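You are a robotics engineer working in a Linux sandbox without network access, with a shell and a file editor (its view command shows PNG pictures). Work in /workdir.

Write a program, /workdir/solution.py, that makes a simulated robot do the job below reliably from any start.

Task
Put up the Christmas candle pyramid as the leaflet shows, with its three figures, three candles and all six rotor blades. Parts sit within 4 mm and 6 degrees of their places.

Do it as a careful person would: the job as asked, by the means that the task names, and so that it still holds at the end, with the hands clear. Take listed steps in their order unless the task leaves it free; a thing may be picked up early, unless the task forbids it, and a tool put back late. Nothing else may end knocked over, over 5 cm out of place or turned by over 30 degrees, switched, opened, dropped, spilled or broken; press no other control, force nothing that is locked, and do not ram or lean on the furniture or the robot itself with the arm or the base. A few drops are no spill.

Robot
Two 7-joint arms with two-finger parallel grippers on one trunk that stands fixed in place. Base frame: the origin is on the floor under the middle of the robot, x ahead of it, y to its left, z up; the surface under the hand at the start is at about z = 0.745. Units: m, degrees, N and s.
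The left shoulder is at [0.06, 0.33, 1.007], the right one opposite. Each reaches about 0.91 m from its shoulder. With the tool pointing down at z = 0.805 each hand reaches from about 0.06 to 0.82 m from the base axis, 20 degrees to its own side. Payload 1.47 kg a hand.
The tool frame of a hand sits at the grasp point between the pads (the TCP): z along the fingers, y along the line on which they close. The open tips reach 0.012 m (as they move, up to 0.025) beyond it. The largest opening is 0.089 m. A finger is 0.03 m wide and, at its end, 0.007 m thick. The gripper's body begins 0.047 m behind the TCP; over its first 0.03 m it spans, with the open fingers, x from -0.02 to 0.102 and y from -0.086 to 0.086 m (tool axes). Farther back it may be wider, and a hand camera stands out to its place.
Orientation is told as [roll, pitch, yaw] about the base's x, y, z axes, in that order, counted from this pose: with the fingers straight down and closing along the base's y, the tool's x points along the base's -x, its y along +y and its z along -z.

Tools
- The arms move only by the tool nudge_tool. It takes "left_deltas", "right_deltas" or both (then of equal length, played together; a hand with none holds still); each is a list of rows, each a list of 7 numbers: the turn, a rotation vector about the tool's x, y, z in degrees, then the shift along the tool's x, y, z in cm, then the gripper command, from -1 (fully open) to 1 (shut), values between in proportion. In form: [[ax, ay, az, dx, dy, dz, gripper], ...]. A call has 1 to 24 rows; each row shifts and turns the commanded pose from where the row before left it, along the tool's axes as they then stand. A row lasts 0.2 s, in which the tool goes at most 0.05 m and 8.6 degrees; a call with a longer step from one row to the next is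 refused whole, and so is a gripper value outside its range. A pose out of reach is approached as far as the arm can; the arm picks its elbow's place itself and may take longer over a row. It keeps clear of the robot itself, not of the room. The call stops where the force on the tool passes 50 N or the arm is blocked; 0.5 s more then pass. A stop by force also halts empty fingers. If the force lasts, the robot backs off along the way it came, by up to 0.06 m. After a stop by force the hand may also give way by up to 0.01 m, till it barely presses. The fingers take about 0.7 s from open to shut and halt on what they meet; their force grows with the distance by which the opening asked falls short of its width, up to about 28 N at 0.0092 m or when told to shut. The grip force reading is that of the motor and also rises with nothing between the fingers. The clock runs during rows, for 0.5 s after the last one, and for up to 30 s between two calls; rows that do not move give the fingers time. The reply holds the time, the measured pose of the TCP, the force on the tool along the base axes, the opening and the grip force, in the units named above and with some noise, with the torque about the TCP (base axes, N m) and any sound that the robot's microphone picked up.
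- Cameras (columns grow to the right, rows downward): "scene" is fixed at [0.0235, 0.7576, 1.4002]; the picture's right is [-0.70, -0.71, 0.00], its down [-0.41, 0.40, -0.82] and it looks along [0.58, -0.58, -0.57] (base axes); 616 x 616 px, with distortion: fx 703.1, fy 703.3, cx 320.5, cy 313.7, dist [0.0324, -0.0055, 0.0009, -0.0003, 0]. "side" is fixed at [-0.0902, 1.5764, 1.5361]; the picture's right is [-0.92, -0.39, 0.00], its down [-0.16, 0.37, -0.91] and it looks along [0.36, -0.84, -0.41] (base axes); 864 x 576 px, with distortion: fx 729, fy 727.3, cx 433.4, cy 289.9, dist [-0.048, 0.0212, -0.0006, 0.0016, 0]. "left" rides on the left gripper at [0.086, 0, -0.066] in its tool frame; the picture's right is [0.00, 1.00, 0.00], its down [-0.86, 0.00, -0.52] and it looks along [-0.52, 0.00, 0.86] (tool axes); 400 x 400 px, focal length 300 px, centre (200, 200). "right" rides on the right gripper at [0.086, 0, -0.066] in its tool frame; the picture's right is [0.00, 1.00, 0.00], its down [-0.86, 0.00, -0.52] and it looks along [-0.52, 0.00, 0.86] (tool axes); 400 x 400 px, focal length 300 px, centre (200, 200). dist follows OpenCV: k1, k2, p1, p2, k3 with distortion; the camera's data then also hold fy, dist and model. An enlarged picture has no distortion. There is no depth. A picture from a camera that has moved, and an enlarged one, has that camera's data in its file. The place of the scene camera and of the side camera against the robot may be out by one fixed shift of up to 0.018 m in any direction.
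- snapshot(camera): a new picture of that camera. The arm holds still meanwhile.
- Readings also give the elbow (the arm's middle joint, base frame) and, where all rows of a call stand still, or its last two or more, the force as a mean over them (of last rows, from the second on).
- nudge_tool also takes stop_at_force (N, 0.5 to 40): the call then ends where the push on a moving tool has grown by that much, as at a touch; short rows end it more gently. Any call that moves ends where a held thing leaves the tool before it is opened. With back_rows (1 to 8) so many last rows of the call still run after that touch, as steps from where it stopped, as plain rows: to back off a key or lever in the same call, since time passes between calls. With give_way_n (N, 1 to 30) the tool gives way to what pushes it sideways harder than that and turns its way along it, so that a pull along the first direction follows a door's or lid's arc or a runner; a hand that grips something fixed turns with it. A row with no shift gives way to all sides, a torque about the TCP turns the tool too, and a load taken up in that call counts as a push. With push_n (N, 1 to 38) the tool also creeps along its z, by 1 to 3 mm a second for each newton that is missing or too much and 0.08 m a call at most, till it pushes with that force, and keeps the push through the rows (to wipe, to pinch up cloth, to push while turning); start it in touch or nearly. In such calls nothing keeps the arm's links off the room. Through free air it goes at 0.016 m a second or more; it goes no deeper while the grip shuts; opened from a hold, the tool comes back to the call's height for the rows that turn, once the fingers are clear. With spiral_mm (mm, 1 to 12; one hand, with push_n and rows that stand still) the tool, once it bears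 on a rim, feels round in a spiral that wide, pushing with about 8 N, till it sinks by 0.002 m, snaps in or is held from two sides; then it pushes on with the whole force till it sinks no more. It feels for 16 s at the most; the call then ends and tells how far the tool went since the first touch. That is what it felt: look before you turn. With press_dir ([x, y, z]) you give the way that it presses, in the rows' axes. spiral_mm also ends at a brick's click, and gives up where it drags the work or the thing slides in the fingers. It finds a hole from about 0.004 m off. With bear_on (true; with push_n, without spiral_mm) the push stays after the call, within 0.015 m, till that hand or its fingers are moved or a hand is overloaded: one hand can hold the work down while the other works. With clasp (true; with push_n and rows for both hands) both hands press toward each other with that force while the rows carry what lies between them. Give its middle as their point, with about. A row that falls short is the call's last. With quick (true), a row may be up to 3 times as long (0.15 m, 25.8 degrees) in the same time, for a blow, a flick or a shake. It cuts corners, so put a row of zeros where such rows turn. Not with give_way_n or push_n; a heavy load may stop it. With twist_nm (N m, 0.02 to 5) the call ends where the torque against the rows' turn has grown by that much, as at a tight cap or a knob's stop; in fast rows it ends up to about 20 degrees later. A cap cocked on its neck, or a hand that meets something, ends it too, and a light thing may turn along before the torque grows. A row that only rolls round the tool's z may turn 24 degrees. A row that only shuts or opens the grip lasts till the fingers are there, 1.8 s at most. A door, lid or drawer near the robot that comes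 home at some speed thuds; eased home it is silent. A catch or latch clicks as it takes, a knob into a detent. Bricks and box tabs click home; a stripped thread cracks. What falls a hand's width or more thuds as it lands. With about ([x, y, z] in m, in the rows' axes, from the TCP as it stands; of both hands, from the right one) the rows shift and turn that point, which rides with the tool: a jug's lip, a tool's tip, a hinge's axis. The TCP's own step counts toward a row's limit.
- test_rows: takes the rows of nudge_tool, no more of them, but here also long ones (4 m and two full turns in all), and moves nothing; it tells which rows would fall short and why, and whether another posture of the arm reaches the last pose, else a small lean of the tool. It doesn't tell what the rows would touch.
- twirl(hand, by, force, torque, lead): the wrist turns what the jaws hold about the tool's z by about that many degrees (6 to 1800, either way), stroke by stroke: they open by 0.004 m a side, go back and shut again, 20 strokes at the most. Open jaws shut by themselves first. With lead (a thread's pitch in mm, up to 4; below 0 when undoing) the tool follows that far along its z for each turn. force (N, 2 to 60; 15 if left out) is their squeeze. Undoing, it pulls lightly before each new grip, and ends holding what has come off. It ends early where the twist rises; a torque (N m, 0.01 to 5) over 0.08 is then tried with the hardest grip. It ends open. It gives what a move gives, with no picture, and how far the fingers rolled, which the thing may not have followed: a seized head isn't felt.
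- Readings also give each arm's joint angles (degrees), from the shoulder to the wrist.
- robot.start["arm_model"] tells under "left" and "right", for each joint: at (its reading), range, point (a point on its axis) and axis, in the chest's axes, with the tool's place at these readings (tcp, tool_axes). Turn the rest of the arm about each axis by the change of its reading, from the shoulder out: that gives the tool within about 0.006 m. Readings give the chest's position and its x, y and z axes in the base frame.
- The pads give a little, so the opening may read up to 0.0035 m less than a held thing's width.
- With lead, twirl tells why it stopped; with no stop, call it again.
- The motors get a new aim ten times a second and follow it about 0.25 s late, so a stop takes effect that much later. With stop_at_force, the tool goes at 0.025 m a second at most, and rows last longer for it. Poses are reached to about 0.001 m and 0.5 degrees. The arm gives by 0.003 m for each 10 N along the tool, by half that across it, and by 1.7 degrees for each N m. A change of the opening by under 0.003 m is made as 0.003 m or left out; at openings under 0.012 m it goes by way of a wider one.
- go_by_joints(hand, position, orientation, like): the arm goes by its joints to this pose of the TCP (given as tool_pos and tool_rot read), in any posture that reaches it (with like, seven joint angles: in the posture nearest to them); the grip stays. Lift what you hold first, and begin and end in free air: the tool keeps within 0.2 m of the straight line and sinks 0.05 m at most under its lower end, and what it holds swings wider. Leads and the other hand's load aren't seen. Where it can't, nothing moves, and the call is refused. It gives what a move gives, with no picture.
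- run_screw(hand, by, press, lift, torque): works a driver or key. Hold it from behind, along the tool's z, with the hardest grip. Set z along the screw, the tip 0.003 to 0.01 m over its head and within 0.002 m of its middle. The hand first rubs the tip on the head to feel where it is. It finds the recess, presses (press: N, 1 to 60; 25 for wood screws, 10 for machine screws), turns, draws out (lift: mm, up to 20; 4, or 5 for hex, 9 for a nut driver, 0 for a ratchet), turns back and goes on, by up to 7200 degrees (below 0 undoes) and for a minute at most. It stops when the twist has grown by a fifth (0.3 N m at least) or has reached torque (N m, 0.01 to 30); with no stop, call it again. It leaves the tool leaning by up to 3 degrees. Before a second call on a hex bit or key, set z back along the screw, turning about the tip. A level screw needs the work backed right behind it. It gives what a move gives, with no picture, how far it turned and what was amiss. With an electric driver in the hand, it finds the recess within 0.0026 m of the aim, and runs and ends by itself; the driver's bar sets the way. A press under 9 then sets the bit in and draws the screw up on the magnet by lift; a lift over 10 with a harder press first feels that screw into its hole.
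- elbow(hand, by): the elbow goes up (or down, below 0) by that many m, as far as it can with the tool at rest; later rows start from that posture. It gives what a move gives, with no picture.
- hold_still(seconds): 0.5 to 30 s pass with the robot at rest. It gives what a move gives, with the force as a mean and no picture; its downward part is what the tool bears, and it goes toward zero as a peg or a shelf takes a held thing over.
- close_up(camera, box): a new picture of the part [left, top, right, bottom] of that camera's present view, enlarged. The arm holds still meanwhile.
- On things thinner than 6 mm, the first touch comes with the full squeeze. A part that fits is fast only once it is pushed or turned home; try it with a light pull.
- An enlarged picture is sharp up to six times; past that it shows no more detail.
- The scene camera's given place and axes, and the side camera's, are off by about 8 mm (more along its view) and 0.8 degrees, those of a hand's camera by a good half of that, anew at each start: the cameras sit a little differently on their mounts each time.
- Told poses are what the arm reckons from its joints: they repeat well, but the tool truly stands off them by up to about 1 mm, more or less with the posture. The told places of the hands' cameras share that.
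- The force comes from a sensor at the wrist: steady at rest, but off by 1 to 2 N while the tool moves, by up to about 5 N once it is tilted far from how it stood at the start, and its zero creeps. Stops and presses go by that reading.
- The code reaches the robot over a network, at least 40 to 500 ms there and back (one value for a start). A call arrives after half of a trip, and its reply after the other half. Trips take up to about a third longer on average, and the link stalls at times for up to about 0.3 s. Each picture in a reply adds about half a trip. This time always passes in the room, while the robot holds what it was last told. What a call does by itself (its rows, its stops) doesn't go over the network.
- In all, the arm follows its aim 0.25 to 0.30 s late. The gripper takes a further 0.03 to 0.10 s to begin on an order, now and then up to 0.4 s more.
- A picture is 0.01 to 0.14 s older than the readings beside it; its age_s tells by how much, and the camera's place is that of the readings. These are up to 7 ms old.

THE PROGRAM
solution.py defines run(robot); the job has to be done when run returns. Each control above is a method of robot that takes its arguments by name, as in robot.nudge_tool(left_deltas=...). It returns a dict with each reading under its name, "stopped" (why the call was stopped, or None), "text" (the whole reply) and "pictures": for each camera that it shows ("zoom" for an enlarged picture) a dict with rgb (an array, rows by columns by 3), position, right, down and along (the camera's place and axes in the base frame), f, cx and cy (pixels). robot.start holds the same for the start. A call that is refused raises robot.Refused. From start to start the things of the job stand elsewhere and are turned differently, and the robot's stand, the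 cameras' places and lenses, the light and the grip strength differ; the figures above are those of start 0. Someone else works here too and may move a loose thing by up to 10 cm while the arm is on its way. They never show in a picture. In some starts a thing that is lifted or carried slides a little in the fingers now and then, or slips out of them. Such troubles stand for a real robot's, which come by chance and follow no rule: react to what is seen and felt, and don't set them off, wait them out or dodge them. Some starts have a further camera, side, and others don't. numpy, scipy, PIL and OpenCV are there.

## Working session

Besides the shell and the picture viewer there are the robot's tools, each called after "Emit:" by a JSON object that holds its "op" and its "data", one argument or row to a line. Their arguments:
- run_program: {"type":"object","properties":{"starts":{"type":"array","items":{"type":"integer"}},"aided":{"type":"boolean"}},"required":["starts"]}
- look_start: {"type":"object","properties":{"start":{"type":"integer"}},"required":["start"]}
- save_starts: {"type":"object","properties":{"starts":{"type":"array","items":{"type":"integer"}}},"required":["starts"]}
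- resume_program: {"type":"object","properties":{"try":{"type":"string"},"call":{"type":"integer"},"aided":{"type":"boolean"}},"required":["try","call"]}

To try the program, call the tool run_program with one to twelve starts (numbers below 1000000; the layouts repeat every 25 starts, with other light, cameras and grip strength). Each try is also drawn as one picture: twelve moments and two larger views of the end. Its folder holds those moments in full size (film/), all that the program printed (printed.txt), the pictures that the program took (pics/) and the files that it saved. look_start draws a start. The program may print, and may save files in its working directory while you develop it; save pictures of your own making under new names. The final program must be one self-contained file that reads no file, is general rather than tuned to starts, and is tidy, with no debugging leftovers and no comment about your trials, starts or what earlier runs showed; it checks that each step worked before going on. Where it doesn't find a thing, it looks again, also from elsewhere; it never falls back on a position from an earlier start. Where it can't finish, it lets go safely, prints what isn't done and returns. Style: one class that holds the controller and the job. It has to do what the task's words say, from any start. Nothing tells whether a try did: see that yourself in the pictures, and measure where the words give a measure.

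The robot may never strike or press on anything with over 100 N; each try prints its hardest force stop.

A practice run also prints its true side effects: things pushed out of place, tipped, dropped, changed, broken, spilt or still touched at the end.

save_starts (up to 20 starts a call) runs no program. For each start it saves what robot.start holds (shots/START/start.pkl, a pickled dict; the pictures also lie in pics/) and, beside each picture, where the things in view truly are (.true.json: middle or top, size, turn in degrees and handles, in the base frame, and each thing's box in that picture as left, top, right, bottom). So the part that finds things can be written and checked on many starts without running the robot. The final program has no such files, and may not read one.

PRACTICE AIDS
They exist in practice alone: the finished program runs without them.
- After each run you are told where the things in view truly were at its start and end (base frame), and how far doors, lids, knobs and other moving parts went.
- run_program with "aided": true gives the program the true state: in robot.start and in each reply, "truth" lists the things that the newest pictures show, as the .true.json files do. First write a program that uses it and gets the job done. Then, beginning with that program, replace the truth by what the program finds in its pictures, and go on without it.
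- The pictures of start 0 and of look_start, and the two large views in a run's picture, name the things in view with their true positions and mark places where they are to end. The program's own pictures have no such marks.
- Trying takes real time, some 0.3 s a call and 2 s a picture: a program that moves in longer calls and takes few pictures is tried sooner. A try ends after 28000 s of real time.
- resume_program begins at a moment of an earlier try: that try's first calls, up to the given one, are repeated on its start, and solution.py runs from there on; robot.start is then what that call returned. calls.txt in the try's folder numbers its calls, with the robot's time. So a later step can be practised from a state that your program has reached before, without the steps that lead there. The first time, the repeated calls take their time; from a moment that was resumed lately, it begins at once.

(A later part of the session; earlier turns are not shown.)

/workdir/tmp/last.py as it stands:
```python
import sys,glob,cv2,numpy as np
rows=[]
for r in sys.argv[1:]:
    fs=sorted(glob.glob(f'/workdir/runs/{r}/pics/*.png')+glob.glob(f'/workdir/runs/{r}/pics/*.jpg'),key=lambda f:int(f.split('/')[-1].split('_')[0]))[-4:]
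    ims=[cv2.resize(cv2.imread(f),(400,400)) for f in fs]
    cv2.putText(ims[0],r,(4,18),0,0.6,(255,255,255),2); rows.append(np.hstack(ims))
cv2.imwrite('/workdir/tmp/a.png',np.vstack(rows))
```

Emit:
{"op": "run_program", "data": {
  "starts": [100,101,102,103]
}}

```text
start 100: the program ran to its end; ended at 1686 s after 863 calls; force stops 0; side effects: none; picture: runs/037_start100/film.png
truly, at the start (base frame, m): pyramid plinth middle [0.703, 0.133, 0.76], turned 0.0 degrees; turntable middle [0.616, 0.346, 0.768], turned -89.0 degrees; wooden snowman middle [0.438, -0.006, 0.756], turned 93.0 degrees; wooden fir middle [0.408, -0.131, 0.756], turned 89.0 degrees; wooden fir middle [0.444, -0.197, 0.757], turned 88.0 degrees; slim red candle middle [0.624, 0.014, 0.772], turned -27.0 degrees; turned pillar middle [0.707, 0.509, 0.815], turned -89.0 degrees; slim red candle middle [0.528, -0.03, 0.778], turned 7.0 degrees; turned pillar middle [0.708, 0.449, 0.815], turned -89.0 degrees; slim red candle middle [0.682, -0.113, 0.778], turned -160.0 degrees; turned pillar middle [0.708, 0.389, 0.815], turned -89.0 degrees; pyramid shaft middle [0.709, 0.329, 0.812], turned -89.0 degrees; three-armed yoke middle [0.562, 0.465, 0.755], turned -89.0 degrees; rotor hub middle [0.521, 0.337, 0.774], turned -89.0 degrees; rotor blade middle [0.734, -0.044, 0.755], turned 36.0 degrees; rotor blade middle [0.755, -0.207, 0.755], turned -9.0 degrees
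truly, at the end (base frame, m): pyramid plinth middle [0.703, 0.133, 0.76], turned 0.0 degrees; turntable middle [0.704, 0.132, 0.78], turned -68.0 degrees; wooden snowman middle [0.674, 0.12, 0.795], turned -117.0 degrees; wooden fir middle [0.729, 0.113, 0.796], turned -135.0 degrees; wooden fir middle [0.708, 0.164, 0.796], turned -176.0 degrees; slim red candle middle [0.769, 0.172, 0.79], turned 26.0 degrees; turned pillar middle [0.646, 0.099, 0.814], turned -105.0 degrees; slim red candle middle [0.637, 0.17, 0.79], turned 18.0 degrees; turned pillar middle [0.703, 0.199, 0.813], turned -105.0 degrees; slim red candle middle [0.704, 0.056, 0.79], turned -162.0 degrees; turned pillar middle [0.761, 0.1, 0.813], turned -105.0 degrees; pyramid shaft middle [0.704, 0.133, 0.838], turned -103.0 degrees; three-armed yoke middle [0.718, 0.124, 0.87], turned -120.0 degrees; rotor hub middle [0.703, 0.132, 0.912], turned -159.0 degrees; rotor blade middle [0.763, 0.156, 0.904], turned 21.0 degrees; rotor blade middle [0.694, 0.069, 0.903], turned -99.0 degrees
The pyramid is up.

start 101: the program ran to its end; ended at 1409 s after 867 calls; force stops 0; side effects: none; picture: runs/037_start101/film.png
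truly, at the start (base frame, m): pyramid plinth middle [0.686, -0.045, 0.76], turned -102.0 degrees; turntable middle [0.63, 0.154, 0.768], turned -91.0 degrees; wooden snowman middle [0.455, -0.416, 0.774], turned -153.0 degrees; wooden fir middle [0.496, -0.346, 0.782], turned -90.0 degrees; wooden fir middle [0.505, -0.532, 0.756], turned -7.0 degrees; slim red candle middle [0.676, -0.381, 0.778], turned -118.0 degrees; turned pillar middle [0.724, 0.315, 0.815], turned -91.0 degrees; slim red candle middle [0.496, -0.305, 0.778], turned -90.0 degrees; turned pillar middle [0.723, 0.255, 0.815], turned -91.0 degrees; slim red candle middle [0.674, -0.464, 0.772], turned -30.0 degrees; turned pillar middle [0.722, 0.195, 0.815], turned -91.0 degrees; pyramid shaft middle [0.721, 0.135, 0.812], turned -91.0 degrees; three-armed yoke middle [0.604, 0.314, 0.755], turned 55.0 degrees; rotor hub middle [0.534, 0.176, 0.774], turned -3.0 degrees; rotor blade middle [0.715, -0.232, 0.765], turned 93.0 degrees; rotor blade middle [0.788, -0.401, 0.752], turned 126.0 degrees
truly, at the end (base frame, m): pyramid plinth middle [0.686, -0.045, 0.76], turned -102.0 degrees; turntable middle [0.686, -0.044, 0.78], turned -34.0 degrees; wooden snowman middle [0.673, -0.016, 0.795], turned -63.0 degrees; wooden fir middle [0.718, -0.047, 0.796], turned 29.0 degrees; wooden fir middle [0.668, -0.071, 0.796], turned -128.0 degrees; slim red candle middle [0.711, -0.118, 0.79], turned -112.0 degrees; turned pillar middle [0.642, -0.094, 0.814], turned -116.0 degrees; slim red candle middle [0.611, -0.029, 0.79], turned -41.0 degrees; turned pillar middle [0.666, 0.018, 0.814], turned -101.0 degrees; slim red candle middle [0.738, 0.013, 0.79], turned -9.0 degrees; turned pillar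 middle [0.751, -0.058, 0.814], turned -101.0 degrees; pyramid shaft middle [0.687, -0.044, 0.838], turned -95.0 degrees; three-armed yoke middle [0.703, -0.048, 0.87], turned -102.0 degrees; rotor hub middle [0.687, -0.044, 0.912], turned -111.0 degrees; rotor blade middle [0.75, -0.034, 0.903], turned 9.0 degrees; rotor blade middle [0.709, 0.016, 0.903], turned 69.0 degrees
Setback: the fir did not go in.
Setback: the pillar did not go in.
The pyramid is up.

start 102: the program ran to its end; ended at 1737 s after 1048 calls; force stops 0; side effects: none; picture: runs/037_start102/film.png
truly, at the start (base frame, m): pyramid plinth middle [0.688, 0.055, 0.76], turned -90.0 degrees; turntable middle [0.603, 0.249, 0.768], turned -98.0 degrees; wooden snowman middle [0.465, -0.036, 0.756], turned 6.0 degrees; wooden fir middle [0.414, -0.261, 0.756], turned -100.0 degrees; wooden fir middle [0.525, -0.406, 0.756], turned 35.0 degrees; slim red candle middle [0.496, -0.122, 0.778], turned -90.0 degrees; turned pillar middle [0.716, 0.397, 0.815], turned -98.0 degrees; slim red candle middle [0.528, -0.185, 0.778], turned 170.0 degrees; turned pillar middle [0.708, 0.338, 0.815], turned -98.0 degrees; slim red candle middle [0.496, -0.287, 0.778], turned -90.0 degrees; turned pillar middle [0.7, 0.278, 0.815], turned -98.0 degrees; pyramid shaft middle [0.692, 0.219, 0.812], turned -98.0 degrees; three-armed yoke middle [0.566, 0.375, 0.755], turned -98.0 degrees; rotor hub middle [0.507, 0.254, 0.774], turned -98.0 degrees; rotor blade middle [0.728, -0.175, 0.754], turned -158.0 degrees; rotor blade middle [0.783, -0.293, 0.752], turned -140.0 degrees
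truly, at the end (base frame, m): pyramid plinth middle [0.689, 0.055, 0.76], turned -90.0 degrees; turntable middle [0.689, 0.055, 0.78], turned -127.0 degrees; wooden snowman middle [0.686, 0.023, 0.795], turned -119.0 degrees; wooden fir middle [0.718, 0.068, 0.796], turned 28.0 degrees; wooden fir middle [0.664, 0.074, 0.796], turned 137.0 degrees; slim red candle middle [0.727, 0.122, 0.79], turned -66.0 degrees; turned pillar middle [0.655, 0.113, 0.814], turned -105.0 degrees; slim red candle middle [0.728, -0.011, 0.79], turned -173.0 degrees; turned pillar middle [0.656, -0.002, 0.814], turned -120.0 degrees; slim red candle middle [0.612, 0.055, 0.79], turned -92.0 degrees; turned pillar middle [0.755, 0.056, 0.813], turned -105.0 degrees; pyramid shaft middle [0.689, 0.055, 0.838], turned -152.0 degrees; three-armed yoke middle [0.68, 0.041, 0.87], turned 150.0 degrees; rotor hub middle [0.689, 0.055, 0.912], turned 170.0 degrees; rotor blade middle [0.73, 0.104, 0.904], turned 50.0 degrees; rotor blade middle [0.711, -0.005, 0.903], turned -70.0 degrees
Setback: the blade did not go in.
Setback: the blade did not go in.
Setback: the blade did not go in.
The pyramid is up.

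start 103: the program ran to its end; ended at 1649 s after 1030 calls; force stops 0; side effects: none; picture: runs/037_start103/film.png
truly, at the start (base frame, m): pyramid plinth middle [0.625, 0.05, 0.76], turned 67.0 degrees; turntable middle [0.658, 0.253, 0.768], turned -90.0 degrees; wooden snowman middle [0.469, -0.122, 0.756], turned -71.0 degrees; wooden fir middle [0.546, -0.246, 0.782], turned -90.0 degrees; wooden fir middle [0.505, -0.337, 0.775], turned 91.0 degrees; slim red candle middle [0.507, -0.191, 0.772], turned 17.0 degrees; turned pillar middle [0.75, 0.415, 0.815], turned -90.0 degrees; slim red candle middle [0.578, -0.193, 0.778], turned 175.0 degrees; turned pillar middle [0.75, 0.355, 0.815], turned -90.0 degrees; slim red candle middle [0.546, -0.287, 0.778], turned -90.0 degrees; turned pillar middle [0.75, 0.295, 0.815], turned -90.0 degrees; pyramid shaft middle [0.75, 0.235, 0.812], turned -90.0 degrees; three-armed yoke middle [0.605, 0.373, 0.755], turned -90.0 degrees; rotor hub middle [0.562, 0.245, 0.774], turned -90.0 degrees; rotor blade middle [0.748, -0.163, 0.767], turned -90.0 degrees; rotor blade middle [0.808, -0.14, 0.752], turned 78.0 degrees
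truly, at the end (base frame, m): pyramid plinth middle [0.624, 0.051, 0.76], turned 67.0 degrees; turntable middle [0.624, 0.05, 0.78], turned -74.0 degrees; wooden snowman middle [0.632, 0.082, 0.795], turned -54.0 degrees; wooden fir middle [0.647, 0.028, 0.796], turned -76.0 degrees; wooden fir middle [0.594, 0.041, 0.796], turned 146.0 degrees; slim red candle middle [0.615, 0.127, 0.79], turned 12.0 degrees; turned pillar middle [0.632, -0.015, 0.814], turned -98.0 degrees; slim red candle middle [0.563, 0.005, 0.79], turned -168.0 degrees; turned pillar middle [0.677, 0.091, 0.814], turned -98.0 degrees; slim red candle middle [0.694, 0.02, 0.79], turned -68.0 degrees; turned pillar middle [0.563, 0.077, 0.814], turned -83.0 degrees; pyramid shaft middle [0.624, 0.05, 0.838], turned -140.0 degrees; three-armed yoke middle [0.637, 0.061, 0.87], turned -53.0 degrees; rotor hub middle [0.624, 0.05, 0.912], turned -76.0 degrees; rotor blade middle [0.639, -0.012, 0.904], turned -76.0 degrees; rotor blade middle [0.685, 0.033, 0.904], turned -16.0 degrees
Setback: the turntable did not go in.
Setback: the shaft is not where it was.
Setback: the blade is not where it was.
Setback: the blade did not go in.
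Setback: the blade did not go in.
The pyramid is up.
```

```bash
cd /workdir; ls runs/037_start100; python3 tmp/last.py 037_start100 037_start101 037_start102 037_start103; grep -il "thud\|crack" runs/037_*/calls.txt; head -5 runs/037_start100/calls.txt | cut -c1-200
```

```text
calls.txt
film
film.png
pics
printed.txt
solution.py
1 1.0 s nudge_tool
2 2.2 s nudge_tool
3 4.3 s go_by_joints
4 6.3 s go_by_joints
5 8.4 s go_by_joints
```

View /workdir/tmp/a.png

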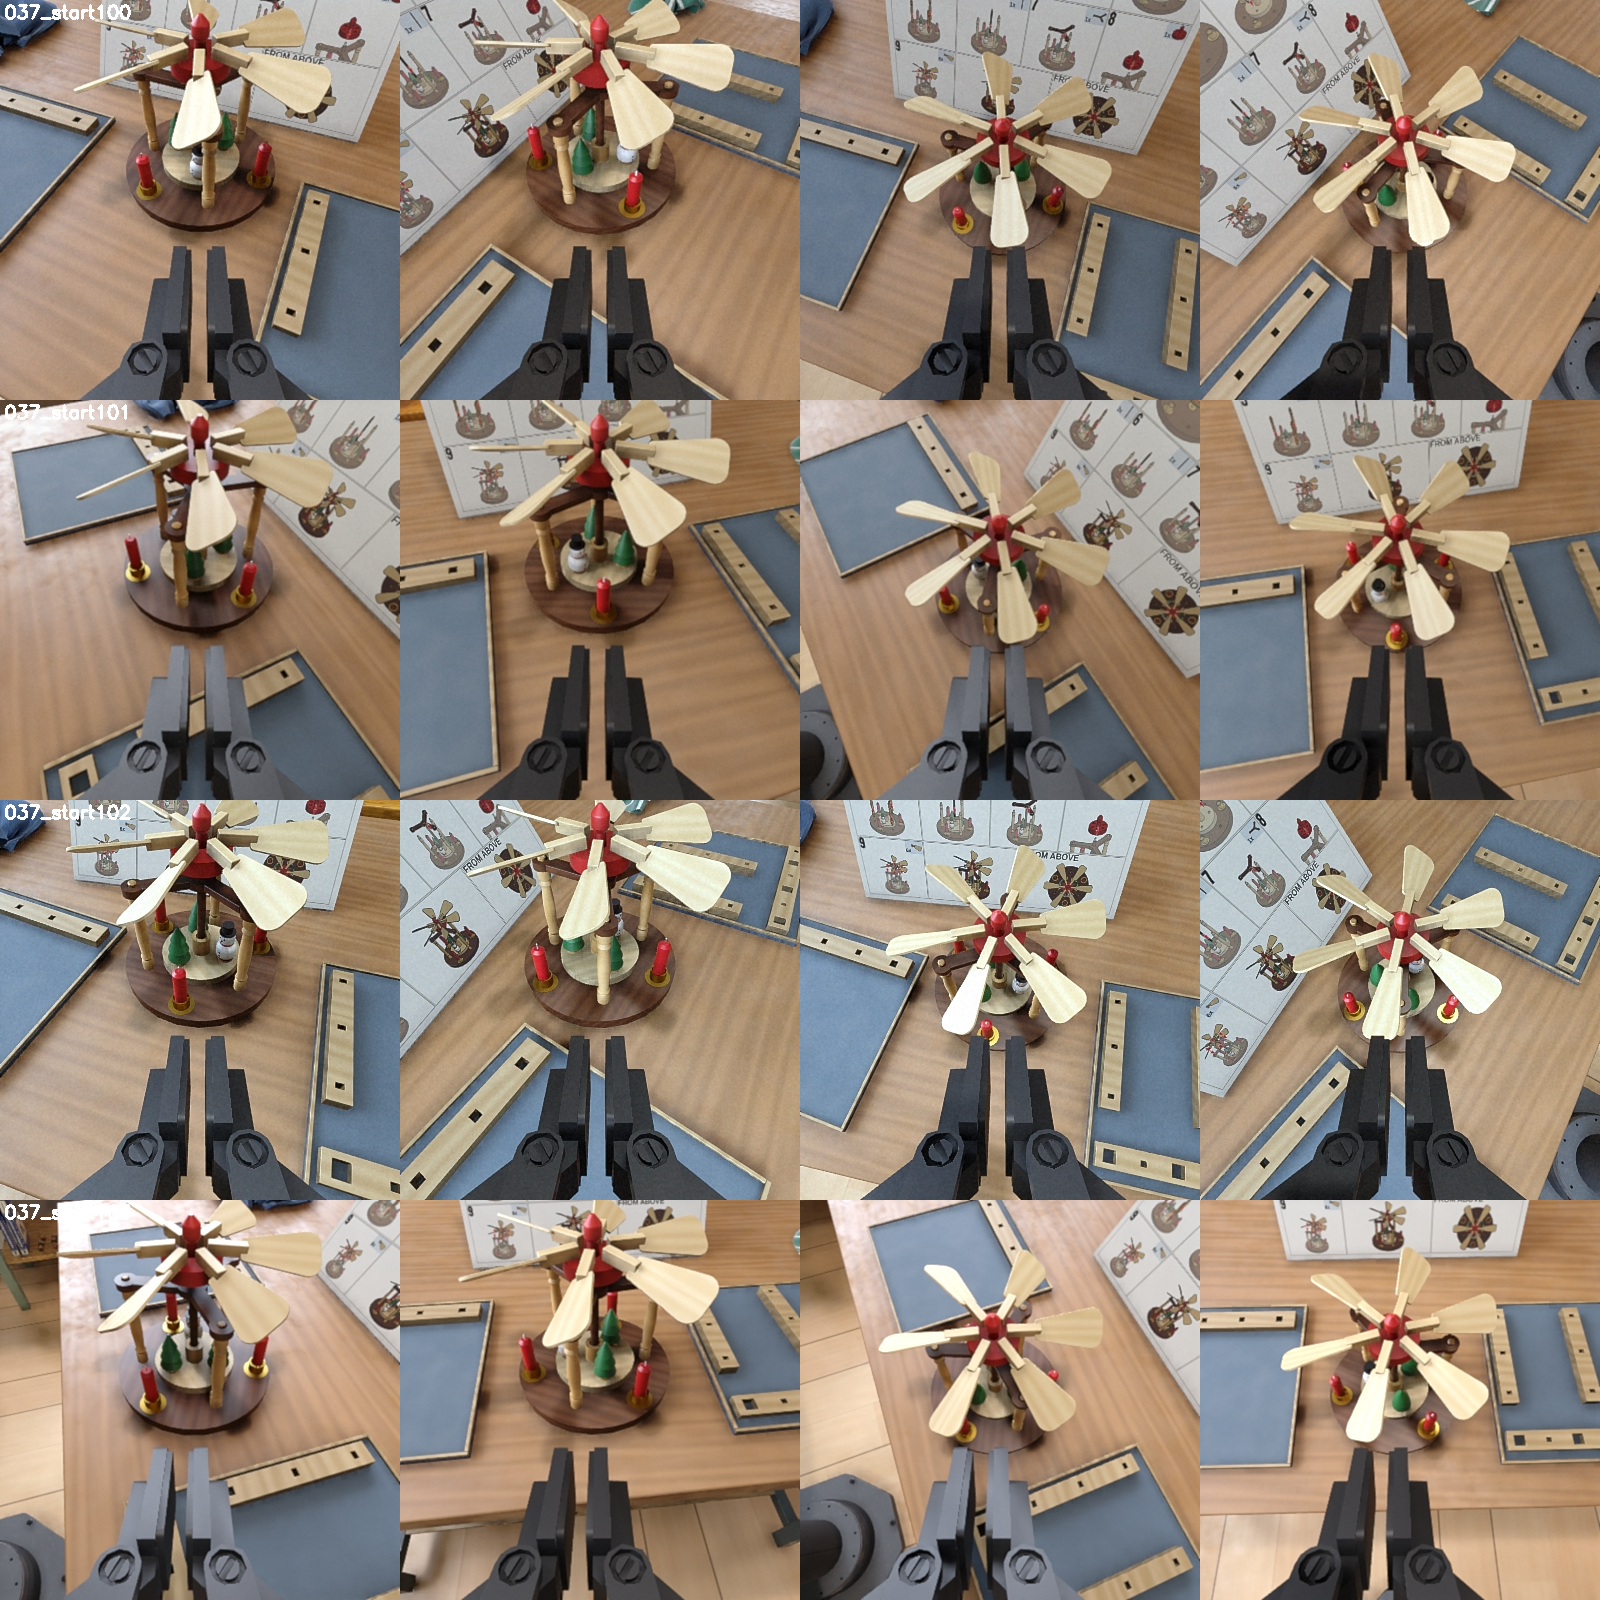

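View /workdir/runs/037_start103/film.png

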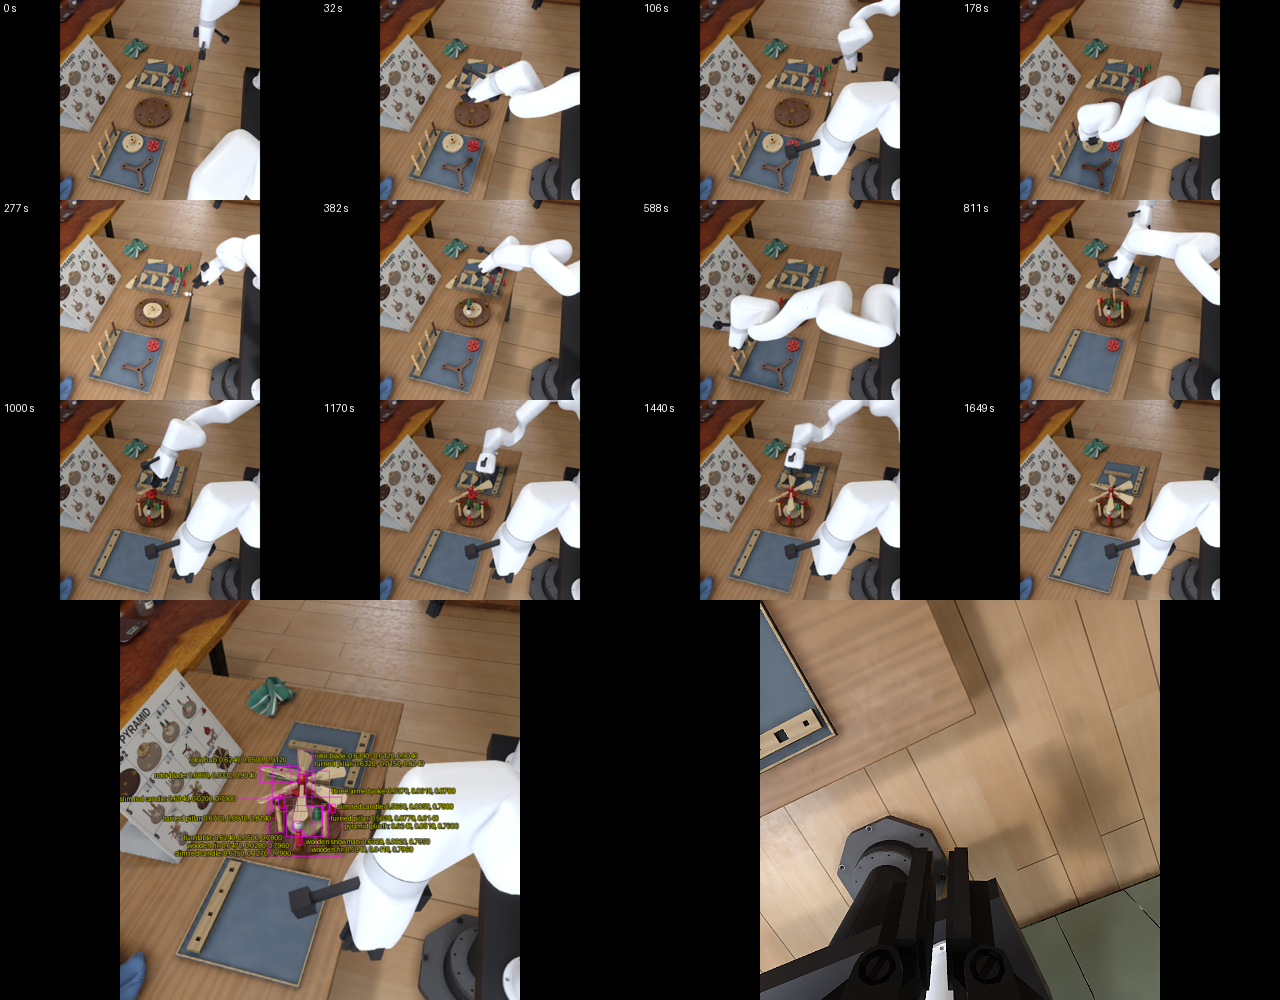

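Emit:
{"op": "run_program", "data": {
  "starts": [104,105,106,107]
}}

```text
start 104: the program ran to its end; ended at 1592 s after 857 calls; force stops 0; side effects: none; picture: runs/038_start104/film.png
truly, at the start (base frame, m): pyramid plinth middle [0.681, 0.05, 0.76], turned -21.0 degrees; turntable middle [0.608, 0.253, 0.768], turned -90.0 degrees; wooden snowman middle [0.496, -0.163, 0.781], turned -90.0 degrees; wooden fir middle [0.435, -0.241, 0.756], turned -92.0 degrees; wooden fir middle [0.496, -0.328, 0.782], turned -90.0 degrees; slim red candle middle [0.496, -0.122, 0.778], turned -90.0 degrees; turned pillar middle [0.7, 0.415, 0.815], turned -90.0 degrees; slim red candle middle [0.457, -0.193, 0.772], turned 77.0 degrees; turned pillar middle [0.7, 0.355, 0.815], turned -90.0 degrees; slim red candle middle [0.496, -0.287, 0.778], turned -90.0 degrees; turned pillar middle [0.7, 0.295, 0.815], turned -90.0 degrees; pyramid shaft middle [0.7, 0.235, 0.812], turned -90.0 degrees; three-armed yoke middle [0.555, 0.373, 0.755], turned -90.0 degrees; rotor hub middle [0.512, 0.245, 0.774], turned -90.0 degrees; rotor blade middle [0.799, -0.318, 0.752], turned -33.0 degrees; rotor blade middle [0.698, -0.285, 0.767], turned -90.0 degrees
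truly, at the end (base frame, m): pyramid plinth middle [0.681, 0.049, 0.76], turned -21.0 degrees; turntable middle [0.681, 0.049, 0.78], turned -96.0 degrees; wooden snowman middle [0.694, 0.02, 0.795], turned -81.0 degrees; wooden fir middle [0.7, 0.074, 0.796], turned -2.0 degrees; wooden fir middle [0.65, 0.052, 0.796], turned 9.0 degrees; slim red candle middle [0.633, 0.109, 0.79], turned -171.0 degrees; turned pillar middle [0.705, 0.111, 0.813], turned -112.0 degrees; slim red candle middle [0.757, 0.061, 0.79], turned -13.0 degrees; turned pillar middle [0.615, 0.039, 0.813], turned -121.0 degrees; slim red candle middle [0.652, -0.023, 0.79], turned -7.0 degrees; turned pillar middle [0.722, -0.002, 0.814], turned -97.0 degrees; pyramid shaft middle [0.681, 0.049, 0.838], turned -131.0 degrees; three-armed yoke middle [0.691, 0.037, 0.87], turned -142.0 degrees; rotor hub middle [0.682, 0.049, 0.912], turned -94.0 degrees; rotor blade middle [0.735, 0.013, 0.904], turned -34.0 degrees; rotor blade middle [0.624, 0.021, 0.904], turned -154.0 degrees
Setback: the turntable did not go in.
The pyramid is up.

start 105: the program ran to its end; ended at 1576 s after 871 calls; force stops 0; side effects: none; picture: runs/038_start105/film.png
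truly, at the start (base frame, m): pyramid plinth middle [0.571, 0.04, 0.76], turned 77.0 degrees; turntable middle [0.627, 0.253, 0.768], turned -94.0 degrees; wooden snowman middle [0.541, -0.41, 0.756], turned -160.0 degrees; wooden fir middle [0.496, -0.246, 0.782], turned -90.0 degrees; wooden fir middle [0.444, -0.335, 0.757], turned -34.0 degrees; slim red candle middle [0.518, -0.161, 0.778], turned -116.0 degrees; turned pillar middle [0.731, 0.408, 0.815], turned -94.0 degrees; slim red candle middle [0.519, -0.126, 0.778], turned 55.0 degrees; turned pillar middle [0.726, 0.348, 0.815], turned -94.0 degrees; slim red candle middle [0.576, -0.363, 0.772], turned -73.0 degrees; turned pillar middle [0.722, 0.288, 0.815], turned -94.0 degrees; pyramid shaft middle [0.717, 0.228, 0.812], turned -94.0 degrees; three-armed yoke middle [0.582, 0.377, 0.755], turned -94.0 degrees; rotor hub middle [0.53, 0.252, 0.774], turned -94.0 degrees; rotor blade middle [0.698, -0.163, 0.767], turned -90.0 degrees; rotor blade middle [0.796, -0.305, 0.752], turned -52.0 degrees
truly, at the end (base frame, m): pyramid plinth middle [0.571, 0.04, 0.76], turned 77.0 degrees; turntable middle [0.571, 0.04, 0.78], turned -84.0 degrees; wooden snowman middle [0.59, 0.015, 0.795], turned -63.0 degrees; wooden fir middle [0.539, 0.037, 0.796], turned 22.0 degrees; wooden fir middle [0.584, 0.069, 0.796], turned -97.0 degrees; slim red candle middle [0.518, -0.016, 0.79], turned -91.0 degrees; turned pillar middle [0.616, 0.088, 0.814], turned -89.0 degrees; slim red candle middle [0.646, 0.023, 0.79], turned 122.0 degrees; turned pillar middle [0.59, -0.024, 0.814], turned -104.0 degrees; slim red candle middle [0.549, 0.114, 0.79], turned -92.0 degrees; turned pillar middle [0.507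, 0.055, 0.813], turned -88.0 degrees; pyramid shaft middle [0.571, 0.04, 0.838], turned -23.0 degrees; three-armed yoke middle [0.583, 0.051, 0.87], turned -43.0 degrees; rotor hub middle [0.571, 0.039, 0.912], turned 6.0 degrees; rotor blade middle [0.533, 0.091, 0.904], turned 126.0 degrees; rotor blade middle [0.597, 0.098, 0.904], turned 66.0 degrees
The pyramid is up.

start 106: the program ran to its end; ended at 1268 s after 788 calls; force stops 0; side effects: none; picture: runs/038_start106/film.png
truly, at the start (base frame, m): pyramid plinth middle [0.684, 0.056, 0.76], turned -173.0 degrees; turntable middle [0.608, 0.253, 0.768], turned -90.0 degrees; wooden snowman middle [0.496, -0.163, 0.781], turned -90.0 degrees; wooden fir middle [0.496, -0.246, 0.782], turned -90.0 degrees; wooden fir middle [0.496, -0.328, 0.782], turned -90.0 degrees; slim red candle middle [0.458, -0.28, 0.772], turned -41.0 degrees; turned pillar middle [0.7, 0.415, 0.815], turned -90.0 degrees; slim red candle middle [0.611, -0.087, 0.772], turned 5.0 degrees; turned pillar middle [0.7, 0.355, 0.815], turned -90.0 degrees; slim red candle middle [0.496, -0.287, 0.778], turned -90.0 degrees; turned pillar middle [0.7, 0.295, 0.815], turned -90.0 degrees; pyramid shaft middle [0.7, 0.235, 0.812], turned -90.0 degrees; three-armed yoke middle [0.555, 0.373, 0.755], turned -90.0 degrees; rotor hub middle [0.512, 0.245, 0.774], turned -90.0 degrees; rotor blade middle [0.759, -0.105, 0.757], turned 157.0 degrees; rotor blade middle [0.859, -0.255, 0.752], turned 64.0 degrees
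truly, at the end (base frame, m): pyramid plinth middle [0.684, 0.056, 0.76], turned -173.0 degrees; turntable middle [0.684, 0.056, 0.78], turned -143.0 degrees; wooden snowman middle [0.665, 0.082, 0.795], turned -99.0 degrees; wooden fir middle [0.715, 0.06, 0.796], turned -23.0 degrees; wooden fir middle [0.671, 0.027, 0.796], turned -113.0 degrees; slim red candle middle [0.675, 0.133, 0.79], turned -33.0 degrees; turned pillar middle [0.623, 0.082, 0.814], turned -98.0 degrees; slim red candle middle [0.623, 0.01, 0.79], turned 1.0 degrees; turned pillar middle [0.737, 0.095, 0.813], turned -98.0 degrees; slim red candle middle [0.755, 0.025, 0.79], turned -99.0 degrees; turned pillar middle [0.692, -0.01, 0.813], turned -94.0 degrees; pyramid shaft middle [0.684, 0.056, 0.838], turned -83.0 degrees; three-armed yoke middle [0.698, 0.065, 0.87], turned -53.0 degrees; rotor hub middle [0.684, 0.056, 0.912], turned -173.0 degrees; rotor blade middle [0.646, 0.107, 0.904], turned 127.0 degrees; rotor blade middle [0.709, 0.115, 0.904], turned 67.0 degrees
The pyramid is up.

start 107: the program ran to its end; ended at 1570 s after 871 calls; force stops 0; side effects: none; picture: runs/038_start107/film.png
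truly, at the start (base frame, m): pyramid plinth middle [0.702, 0.008, 0.76], turned 170.0 degrees; turntable middle [0.658, 0.203, 0.768], turned -90.0 degrees; wooden snowman middle [0.546, -0.213, 0.781], turned -90.0 degrees; wooden fir middle [0.522, -0.312, 0.781], turned 87.0 degrees; wooden fir middle [0.513, -0.439, 0.756], turned 173.0 degrees; slim red candle middle [0.722, -0.133, 0.772], turned 125.0 degrees; turned pillar middle [0.75, 0.365, 0.815], turned -90.0 degrees; slim red candle middle [0.546, -0.255, 0.778], turned -90.0 degrees; turned pillar middle [0.75, 0.305, 0.815], turned -90.0 degrees; slim red candle middle [0.505, -0.35, 0.772], turned 63.0 degrees; turned pillar middle [0.75, 0.245, 0.815], turned -90.0 degrees; pyramid shaft middle [0.75, 0.185, 0.812], turned -90.0 degrees; three-armed yoke middle [0.605, 0.323, 0.755], turned -90.0 degrees; rotor hub middle [0.562, 0.195, 0.774], turned -90.0 degrees; rotor blade middle [0.748, -0.213, 0.767], turned -90.0 degrees; rotor blade middle [0.748, -0.335, 0.767], turned -90.0 degrees
truly, at the end (base frame, m): pyramid plinth middle [0.702, 0.007, 0.76], turned 170.0 degrees; turntable middle [0.702, 0.007, 0.78], turned -77.0 degrees; wooden snowman middle [0.711, 0.037, 0.795], turned 74.0 degrees; wooden fir middle [0.671, 0.0, 0.796], turned -149.0 degrees; wooden fir middle [0.724, -0.016, 0.796], turned -122.0 degrees; slim red candle middle [0.76, -0.042, 0.79], turned 124.0 degrees; turned pillar middle [0.69, -0.058, 0.814], turned -115.0 degrees; slim red candle middle [0.629, -0.019, 0.79], turned -175.0 degrees; turned pillar middle [0.651, 0.05, 0.814], turned -100.0 degrees; slim red candle middle [0.715, 0.083, 0.79], turned 32.0 degrees; turned pillar middle [0.764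, 0.03, 0.814], turned -115.0 degrees; pyramid shaft middle [0.702, 0.007, 0.838], turned -114.0 degrees; three-armed yoke middle [0.699, -0.008, 0.87], turned 170.0 degrees; rotor hub middle [0.702, 0.007, 0.912], turned -47.0 degrees; rotor blade middle [0.682, -0.054, 0.903], turned -107.0 degrees; rotor blade middle [0.764, 0.021, 0.904], turned 13.0 degrees
Setback: the pillar did not go in.
Setback: the blade did not go in.
The pyramid is up.
```

```bash
cd /workdir; python3 tmp/last.py 038_start104 038_start105 038_start106 038_start107
```

```text
(no output)
```

View /workdir/tmp/a.png

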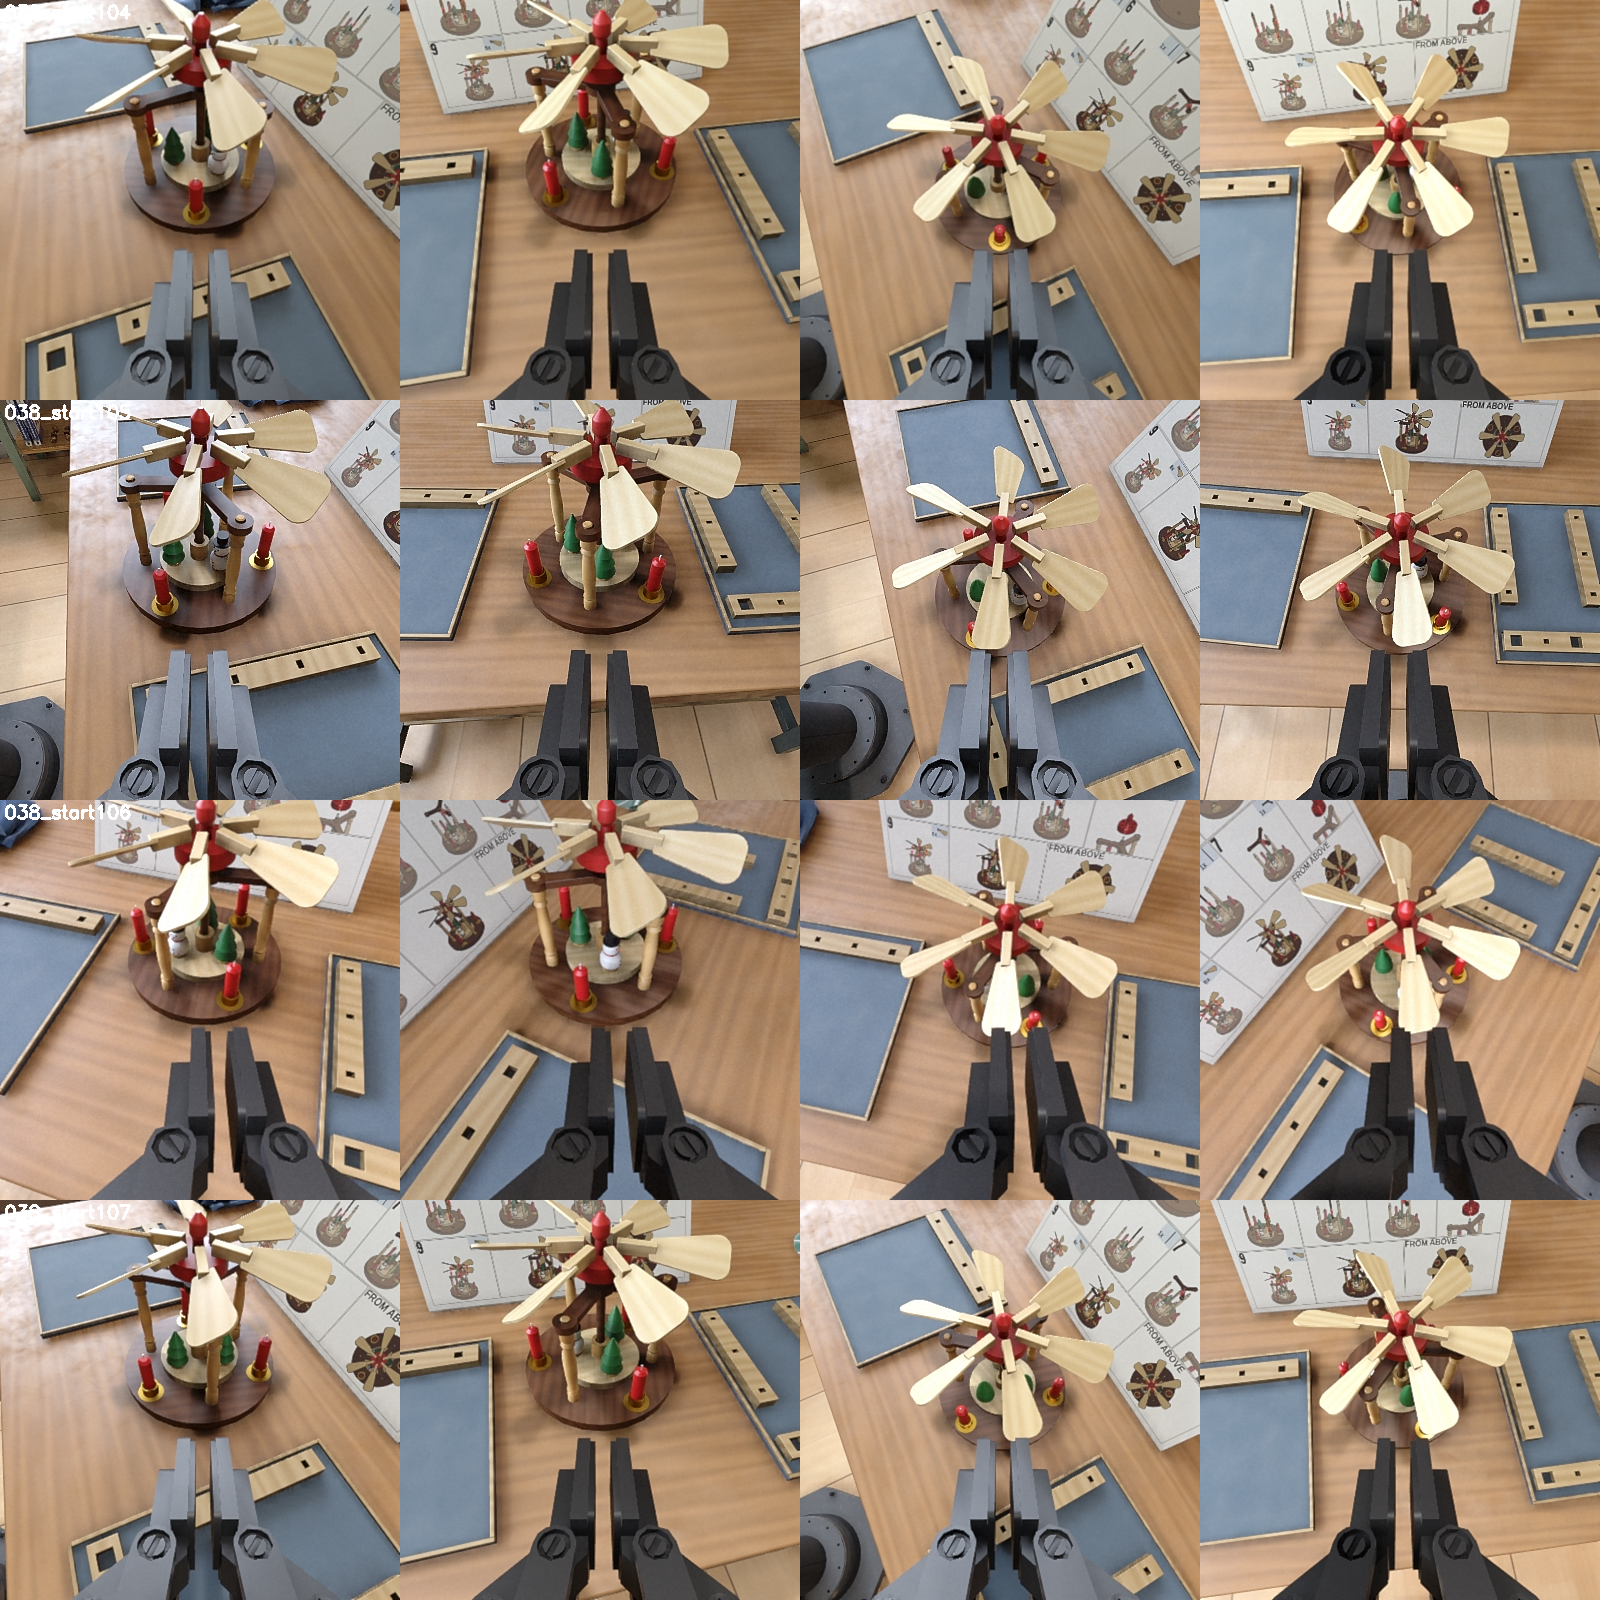

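Emit:
{"op": "run_program", "data": {
  "starts": [108,109,110,111]
}}

```text
start 108: the program ran to its end; ended at 2331 s after 1341 calls; force stops 0; side effects: none; picture: runs/039_start108/film.png
truly, at the start (base frame, m): pyramid plinth middle [0.69, -0.048, 0.76], turned -158.0 degrees; turntable middle [0.603, 0.153, 0.768], turned -91.0 degrees; wooden snowman middle [0.474, -0.146, 0.756], turned 2.0 degrees; wooden fir middle [0.496, -0.346, 0.782], turned -90.0 degrees; wooden fir middle [0.498, -0.535, 0.756], turned 36.0 degrees; slim red candle middle [0.515, -0.187, 0.772], turned -59.0 degrees; turned pillar middle [0.696, 0.314, 0.815], turned -91.0 degrees; slim red candle middle [0.496, -0.305, 0.778], turned -90.0 degrees; turned pillar middle [0.695, 0.254, 0.815], turned -91.0 degrees; slim red candle middle [0.475, -0.431, 0.78], turned -13.0 degrees; turned pillar middle [0.695, 0.194, 0.815], turned -91.0 degrees; pyramid shaft middle [0.694, 0.134, 0.812], turned -91.0 degrees; three-armed yoke middle [0.55, 0.273, 0.755], turned -91.0 degrees; rotor hub middle [0.507, 0.146, 0.774], turned -91.0 degrees; rotor blade middle [0.776, -0.389, 0.752], turned -78.0 degrees; rotor blade middle [0.698, -0.385, 0.767], turned -90.0 degrees
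truly, at the end (base frame, m): pyramid plinth middle [0.69, -0.048, 0.76], turned -158.0 degrees; turntable middle [0.691, -0.048, 0.78], turned -102.0 degrees; wooden snowman middle [0.7, -0.079, 0.795], turned -37.0 degrees; wooden fir middle [0.712, -0.025, 0.796], turned 62.0 degrees; wooden fir middle [0.659, -0.042, 0.796], turned -34.0 degrees; slim red candle middle [0.661, 0.023, 0.79], turned 34.0 degrees; turned pillar middle [0.624, -0.039, 0.814], turned -113.0 degrees; slim red candle middle [0.643, -0.109, 0.79], turned -53.0 degrees; turned pillar middle [0.731, 0.003, 0.814], turned -113.0 degrees; slim red candle middle [0.767, -0.059, 0.79], turned 126.0 degrees; turned pillar middle [0.715, -0.11, 0.814], turned 171.0 degrees; pyramid shaft middle [0.691, -0.048, 0.838], turned -102.0 degrees; three-armed yoke middle [0.696, -0.064, 0.87], turned -158.0 degrees; rotor hub middle [0.691, -0.048, 0.912], turned 3.0 degrees; rotor blade middle [0.725, -0.102, 0.904], turned -57.0 degrees; rotor blade middle [0.72, 0.009, 0.904], turned 63.0 degrees
Setback: the fir lies otherwise than it seemed.
Setback: the pillar is not where it was.
Setback: the blade is not where it should be.
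Setback: no grip suited the blade as it lay.
Setback: the blade lies the other way up.
Setback: no grip suited the blade as it lay.
Setback: the blade lies the other way up.
Setback: no grip suited the blade as it lay.
Setback: the blade lies the other way up.
Setback: no grip suited the blade as it lay.
Setback: no grip suited the blade as it lay.
Setback: no grip suited the blade as it lay.
Setback: the blade lies the other way up.
Setback: no grip suited the blade as it lay.
Setback: the blade lies otherwise than it seemed.
The pyramid is up.

start 109: the program ran to its end; ended at 1611 s after 892 calls; force stops 0; side effects: none; picture: runs/039_start109/film.png
truly, at the start (base frame, m): pyramid plinth middle [0.69, 0.101, 0.76], turned -83.0 degrees; turntable middle [0.658, 0.288, 0.768], turned -88.0 degrees; wooden snowman middle [0.51, -0.056, 0.774], turned -25.0 degrees; wooden fir middle [0.593, -0.246, 0.763], turned -128.0 degrees; wooden fir middle [0.526, -0.311, 0.775], turned -53.0 degrees; slim red candle middle [0.573, -0.11, 0.778], turned -134.0 degrees; turned pillar middle [0.745, 0.452, 0.815], turned -88.0 degrees; slim red candle middle [0.506, -0.224, 0.772], turned 178.0 degrees; turned pillar middle [0.747, 0.392, 0.815], turned -88.0 degrees; slim red candle middle [0.595, -0.299, 0.772], turned 135.0 degrees; turned pillar middle [0.749, 0.332, 0.815], turned -88.0 degrees; pyramid shaft middle [0.75, 0.272, 0.812], turned -88.0 degrees; three-armed yoke middle [0.601, 0.406, 0.755], turned -88.0 degrees; rotor hub middle [0.562, 0.277, 0.774], turned -88.0 degrees; rotor blade middle [0.754, -0.093, 0.767], turned -88.0 degrees; rotor blade middle [0.775, -0.214, 0.757], turned -135.0 degrees
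truly, at the end (base frame, m): pyramid plinth middle [0.69, 0.101, 0.76], turned -83.0 degrees; turntable middle [0.69, 0.101, 0.78], turned -101.0 degrees; wooden snowman middle [0.659, 0.107, 0.795], turned 88.0 degrees; wooden fir middle [0.711, 0.125, 0.796], turned -76.0 degrees; wooden fir middle [0.7, 0.071, 0.796], turned -56.0 degrees; slim red candle middle [0.72, 0.172, 0.79], turned -119.0 degrees; turned pillar middle [0.664, 0.04, 0.814], turned -113.0 degrees; slim red candle middle [0.613, 0.092, 0.79], turned 178.0 degrees; turned pillar middle [0.65, 0.153, 0.814], turned -65.0 degrees; slim red candle middle [0.736, 0.04, 0.79], turned 146.0 degrees; turned pillar middle [0.755, 0.109, 0.814], turned -83.0 degrees; pyramid shaft middle [0.69, 0.101, 0.838], turned -149.0 degrees; three-armed yoke middle [0.683, 0.085, 0.87], turned 157.0 degrees; rotor hub middle [0.69, 0.101, 0.912], turned -107.0 degrees; rotor blade middle [0.672, 0.04, 0.903], turned -107.0 degrees; rotor blade middle [0.628, 0.086, 0.903], turned -167.0 degrees
Setback: the fir lies otherwise than it seemed.
Setback: the blade did not go in.
The pyramid is up.

start 110: the program ran to its end; ended at 1569 s after 901 calls; force stops 0; side effects: none; picture: runs/039_start110/film.png
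truly, at the start (base frame, m): pyramid plinth middle [0.68, -0.022, 0.76], turned -84.0 degrees; turntable middle [0.616, 0.196, 0.768], turned -100.0 degrees; wooden snowman middle [0.496, -0.213, 0.781], turned -90.0 degrees; wooden fir middle [0.544, -0.331, 0.769], turned -123.0 degrees; wooden fir middle [0.496, -0.378, 0.782], turned -90.0 degrees; slim red candle middle [0.519, -0.137, 0.772], turned 95.0 degrees; turned pillar middle [0.736, 0.339, 0.815], turned -100.0 degrees; slim red candle middle [0.496, -0.255, 0.778], turned -90.0 degrees; turned pillar middle [0.725, 0.28, 0.815], turned -100.0 degrees; slim red candle middle [0.458, -0.388, 0.772], turned 67.0 degrees; turned pillar middle [0.714, 0.221, 0.815], turned -100.0 degrees; pyramid shaft middle [0.704, 0.162, 0.812], turned -100.0 degrees; three-armed yoke middle [0.585, 0.324, 0.755], turned -100.0 degrees; rotor hub middle [0.52, 0.205, 0.774], turned -100.0 degrees; rotor blade middle [0.786, -0.328, 0.752], turned -85.0 degrees; rotor blade middle [0.698, -0.335, 0.767], turned -90.0 degrees
truly, at the end (base frame, m): pyramid plinth middle [0.681, -0.022, 0.76], turned -84.0 degrees; turntable middle [0.681, -0.021, 0.78], turned -104.0 degrees; wooden snowman middle [0.703, 0.001, 0.795], turned 48.0 degrees; wooden fir middle [0.689, -0.052, 0.796], turned -47.0 degrees; wooden fir middle [0.65, -0.013, 0.796], turned 31.0 degrees; slim red candle middle [0.726, -0.084, 0.79], turned 16.0 degrees; turned pillar middle [0.746, -0.014, 0.814], turned -129.0 degrees; slim red candle middle [0.605, -0.03, 0.79], turned -38.0 degrees; turned pillar middle [0.642, 0.032, 0.814], turned -98.0 degrees; slim red candle middle [0.712, 0.048, 0.79], turned -9.0 degrees; turned pillar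 middle [0.654, -0.082, 0.814], turned -114.0 degrees; pyramid shaft middle [0.681, -0.021, 0.838], turned -106.0 degrees; three-armed yoke middle [0.675, -0.037, 0.87], turned 156.0 degrees; rotor hub middle [0.681, -0.021, 0.912], turned -18.0 degrees; rotor blade middle [0.742, -0.041, 0.903], turned -18.0 degrees; rotor blade middle [0.62, -0.002, 0.904], turned 162.0 degrees
Setback: the blade slipped out of the fingers.
The pyramid is up.

start 111: the program ran to its end; ended at 1232 s after 811 calls; force stops 0; side effects: none; picture: runs/039_start111/film.png
truly, at the start (base frame, m): pyramid plinth middle [0.619, 0.162, 0.76], turned 169.0 degrees; turntable middle [0.608, 0.353, 0.768], turned -90.0 degrees; wooden snowman middle [0.496, -0.063, 0.781], turned -90.0 degrees; wooden fir middle [0.455, -0.114, 0.775], turned -158.0 degrees; wooden fir middle [0.412, -0.273, 0.756], turned 72.0 degrees; slim red candle middle [0.715, -0.265, 0.772], turned -121.0 degrees; turned pillar middle [0.7, 0.515, 0.815], turned -90.0 degrees; slim red candle middle [0.529, -0.143, 0.778], turned 136.0 degrees; turned pillar middle [0.7, 0.455, 0.815], turned -90.0 degrees; slim red candle middle [0.455, -0.051, 0.772], turned -152.0 degrees; turned pillar middle [0.7, 0.395, 0.815], turned -90.0 degrees; pyramid shaft middle [0.7, 0.335, 0.812], turned -90.0 degrees; three-armed yoke middle [0.555, 0.473, 0.755], turned -90.0 degrees; rotor hub middle [0.512, 0.345, 0.774], turned -90.0 degrees; rotor blade middle [0.724, -0.016, 0.763], turned 135.0 degrees; rotor blade middle [0.698, -0.185, 0.767], turned -90.0 degrees
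truly, at the end (base frame, m): pyramid plinth middle [0.619, 0.162, 0.76], turned 169.0 degrees; turntable middle [0.619, 0.162, 0.78], turned -79.0 degrees; wooden snowman middle [0.64, 0.138, 0.795], turned -94.0 degrees; wooden fir middle [0.588, 0.155, 0.796], turned -142.0 degrees; wooden fir middle [0.629, 0.192, 0.796], turned 134.0 degrees; slim red candle middle [0.546, 0.136, 0.79], turned -73.0 degrees; turned pillar middle [0.607, 0.096, 0.814], turned -86.0 degrees; slim red candle middle [0.678, 0.112, 0.79], turned 136.0 degrees; turned pillar middle [0.682, 0.183, 0.814], turned -101.0 degrees; slim red candle middle [0.634, 0.237, 0.79], turned 122.0 degrees; turned pillar middle [0.569, 0.205, 0.814], turned -86.0 degrees; pyramid shaft middle [0.619, 0.162, 0.838], turned -70.0 degrees; three-armed yoke middle [0.617, 0.145, 0.87], turned 169.0 degrees; rotor hub middle [0.619, 0.161, 0.912], turned -64.0 degrees; rotor blade middle [0.656, 0.214, 0.903], turned 56.0 degrees; rotor blade middle [0.555, 0.166, 0.904], turned 176.0 degrees
The pyramid is up.
```

```bash
cd /workdir; python3 tmp/last.py 039_start108 039_start109 039_start110 039_start111
```

```text
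(no output)
```

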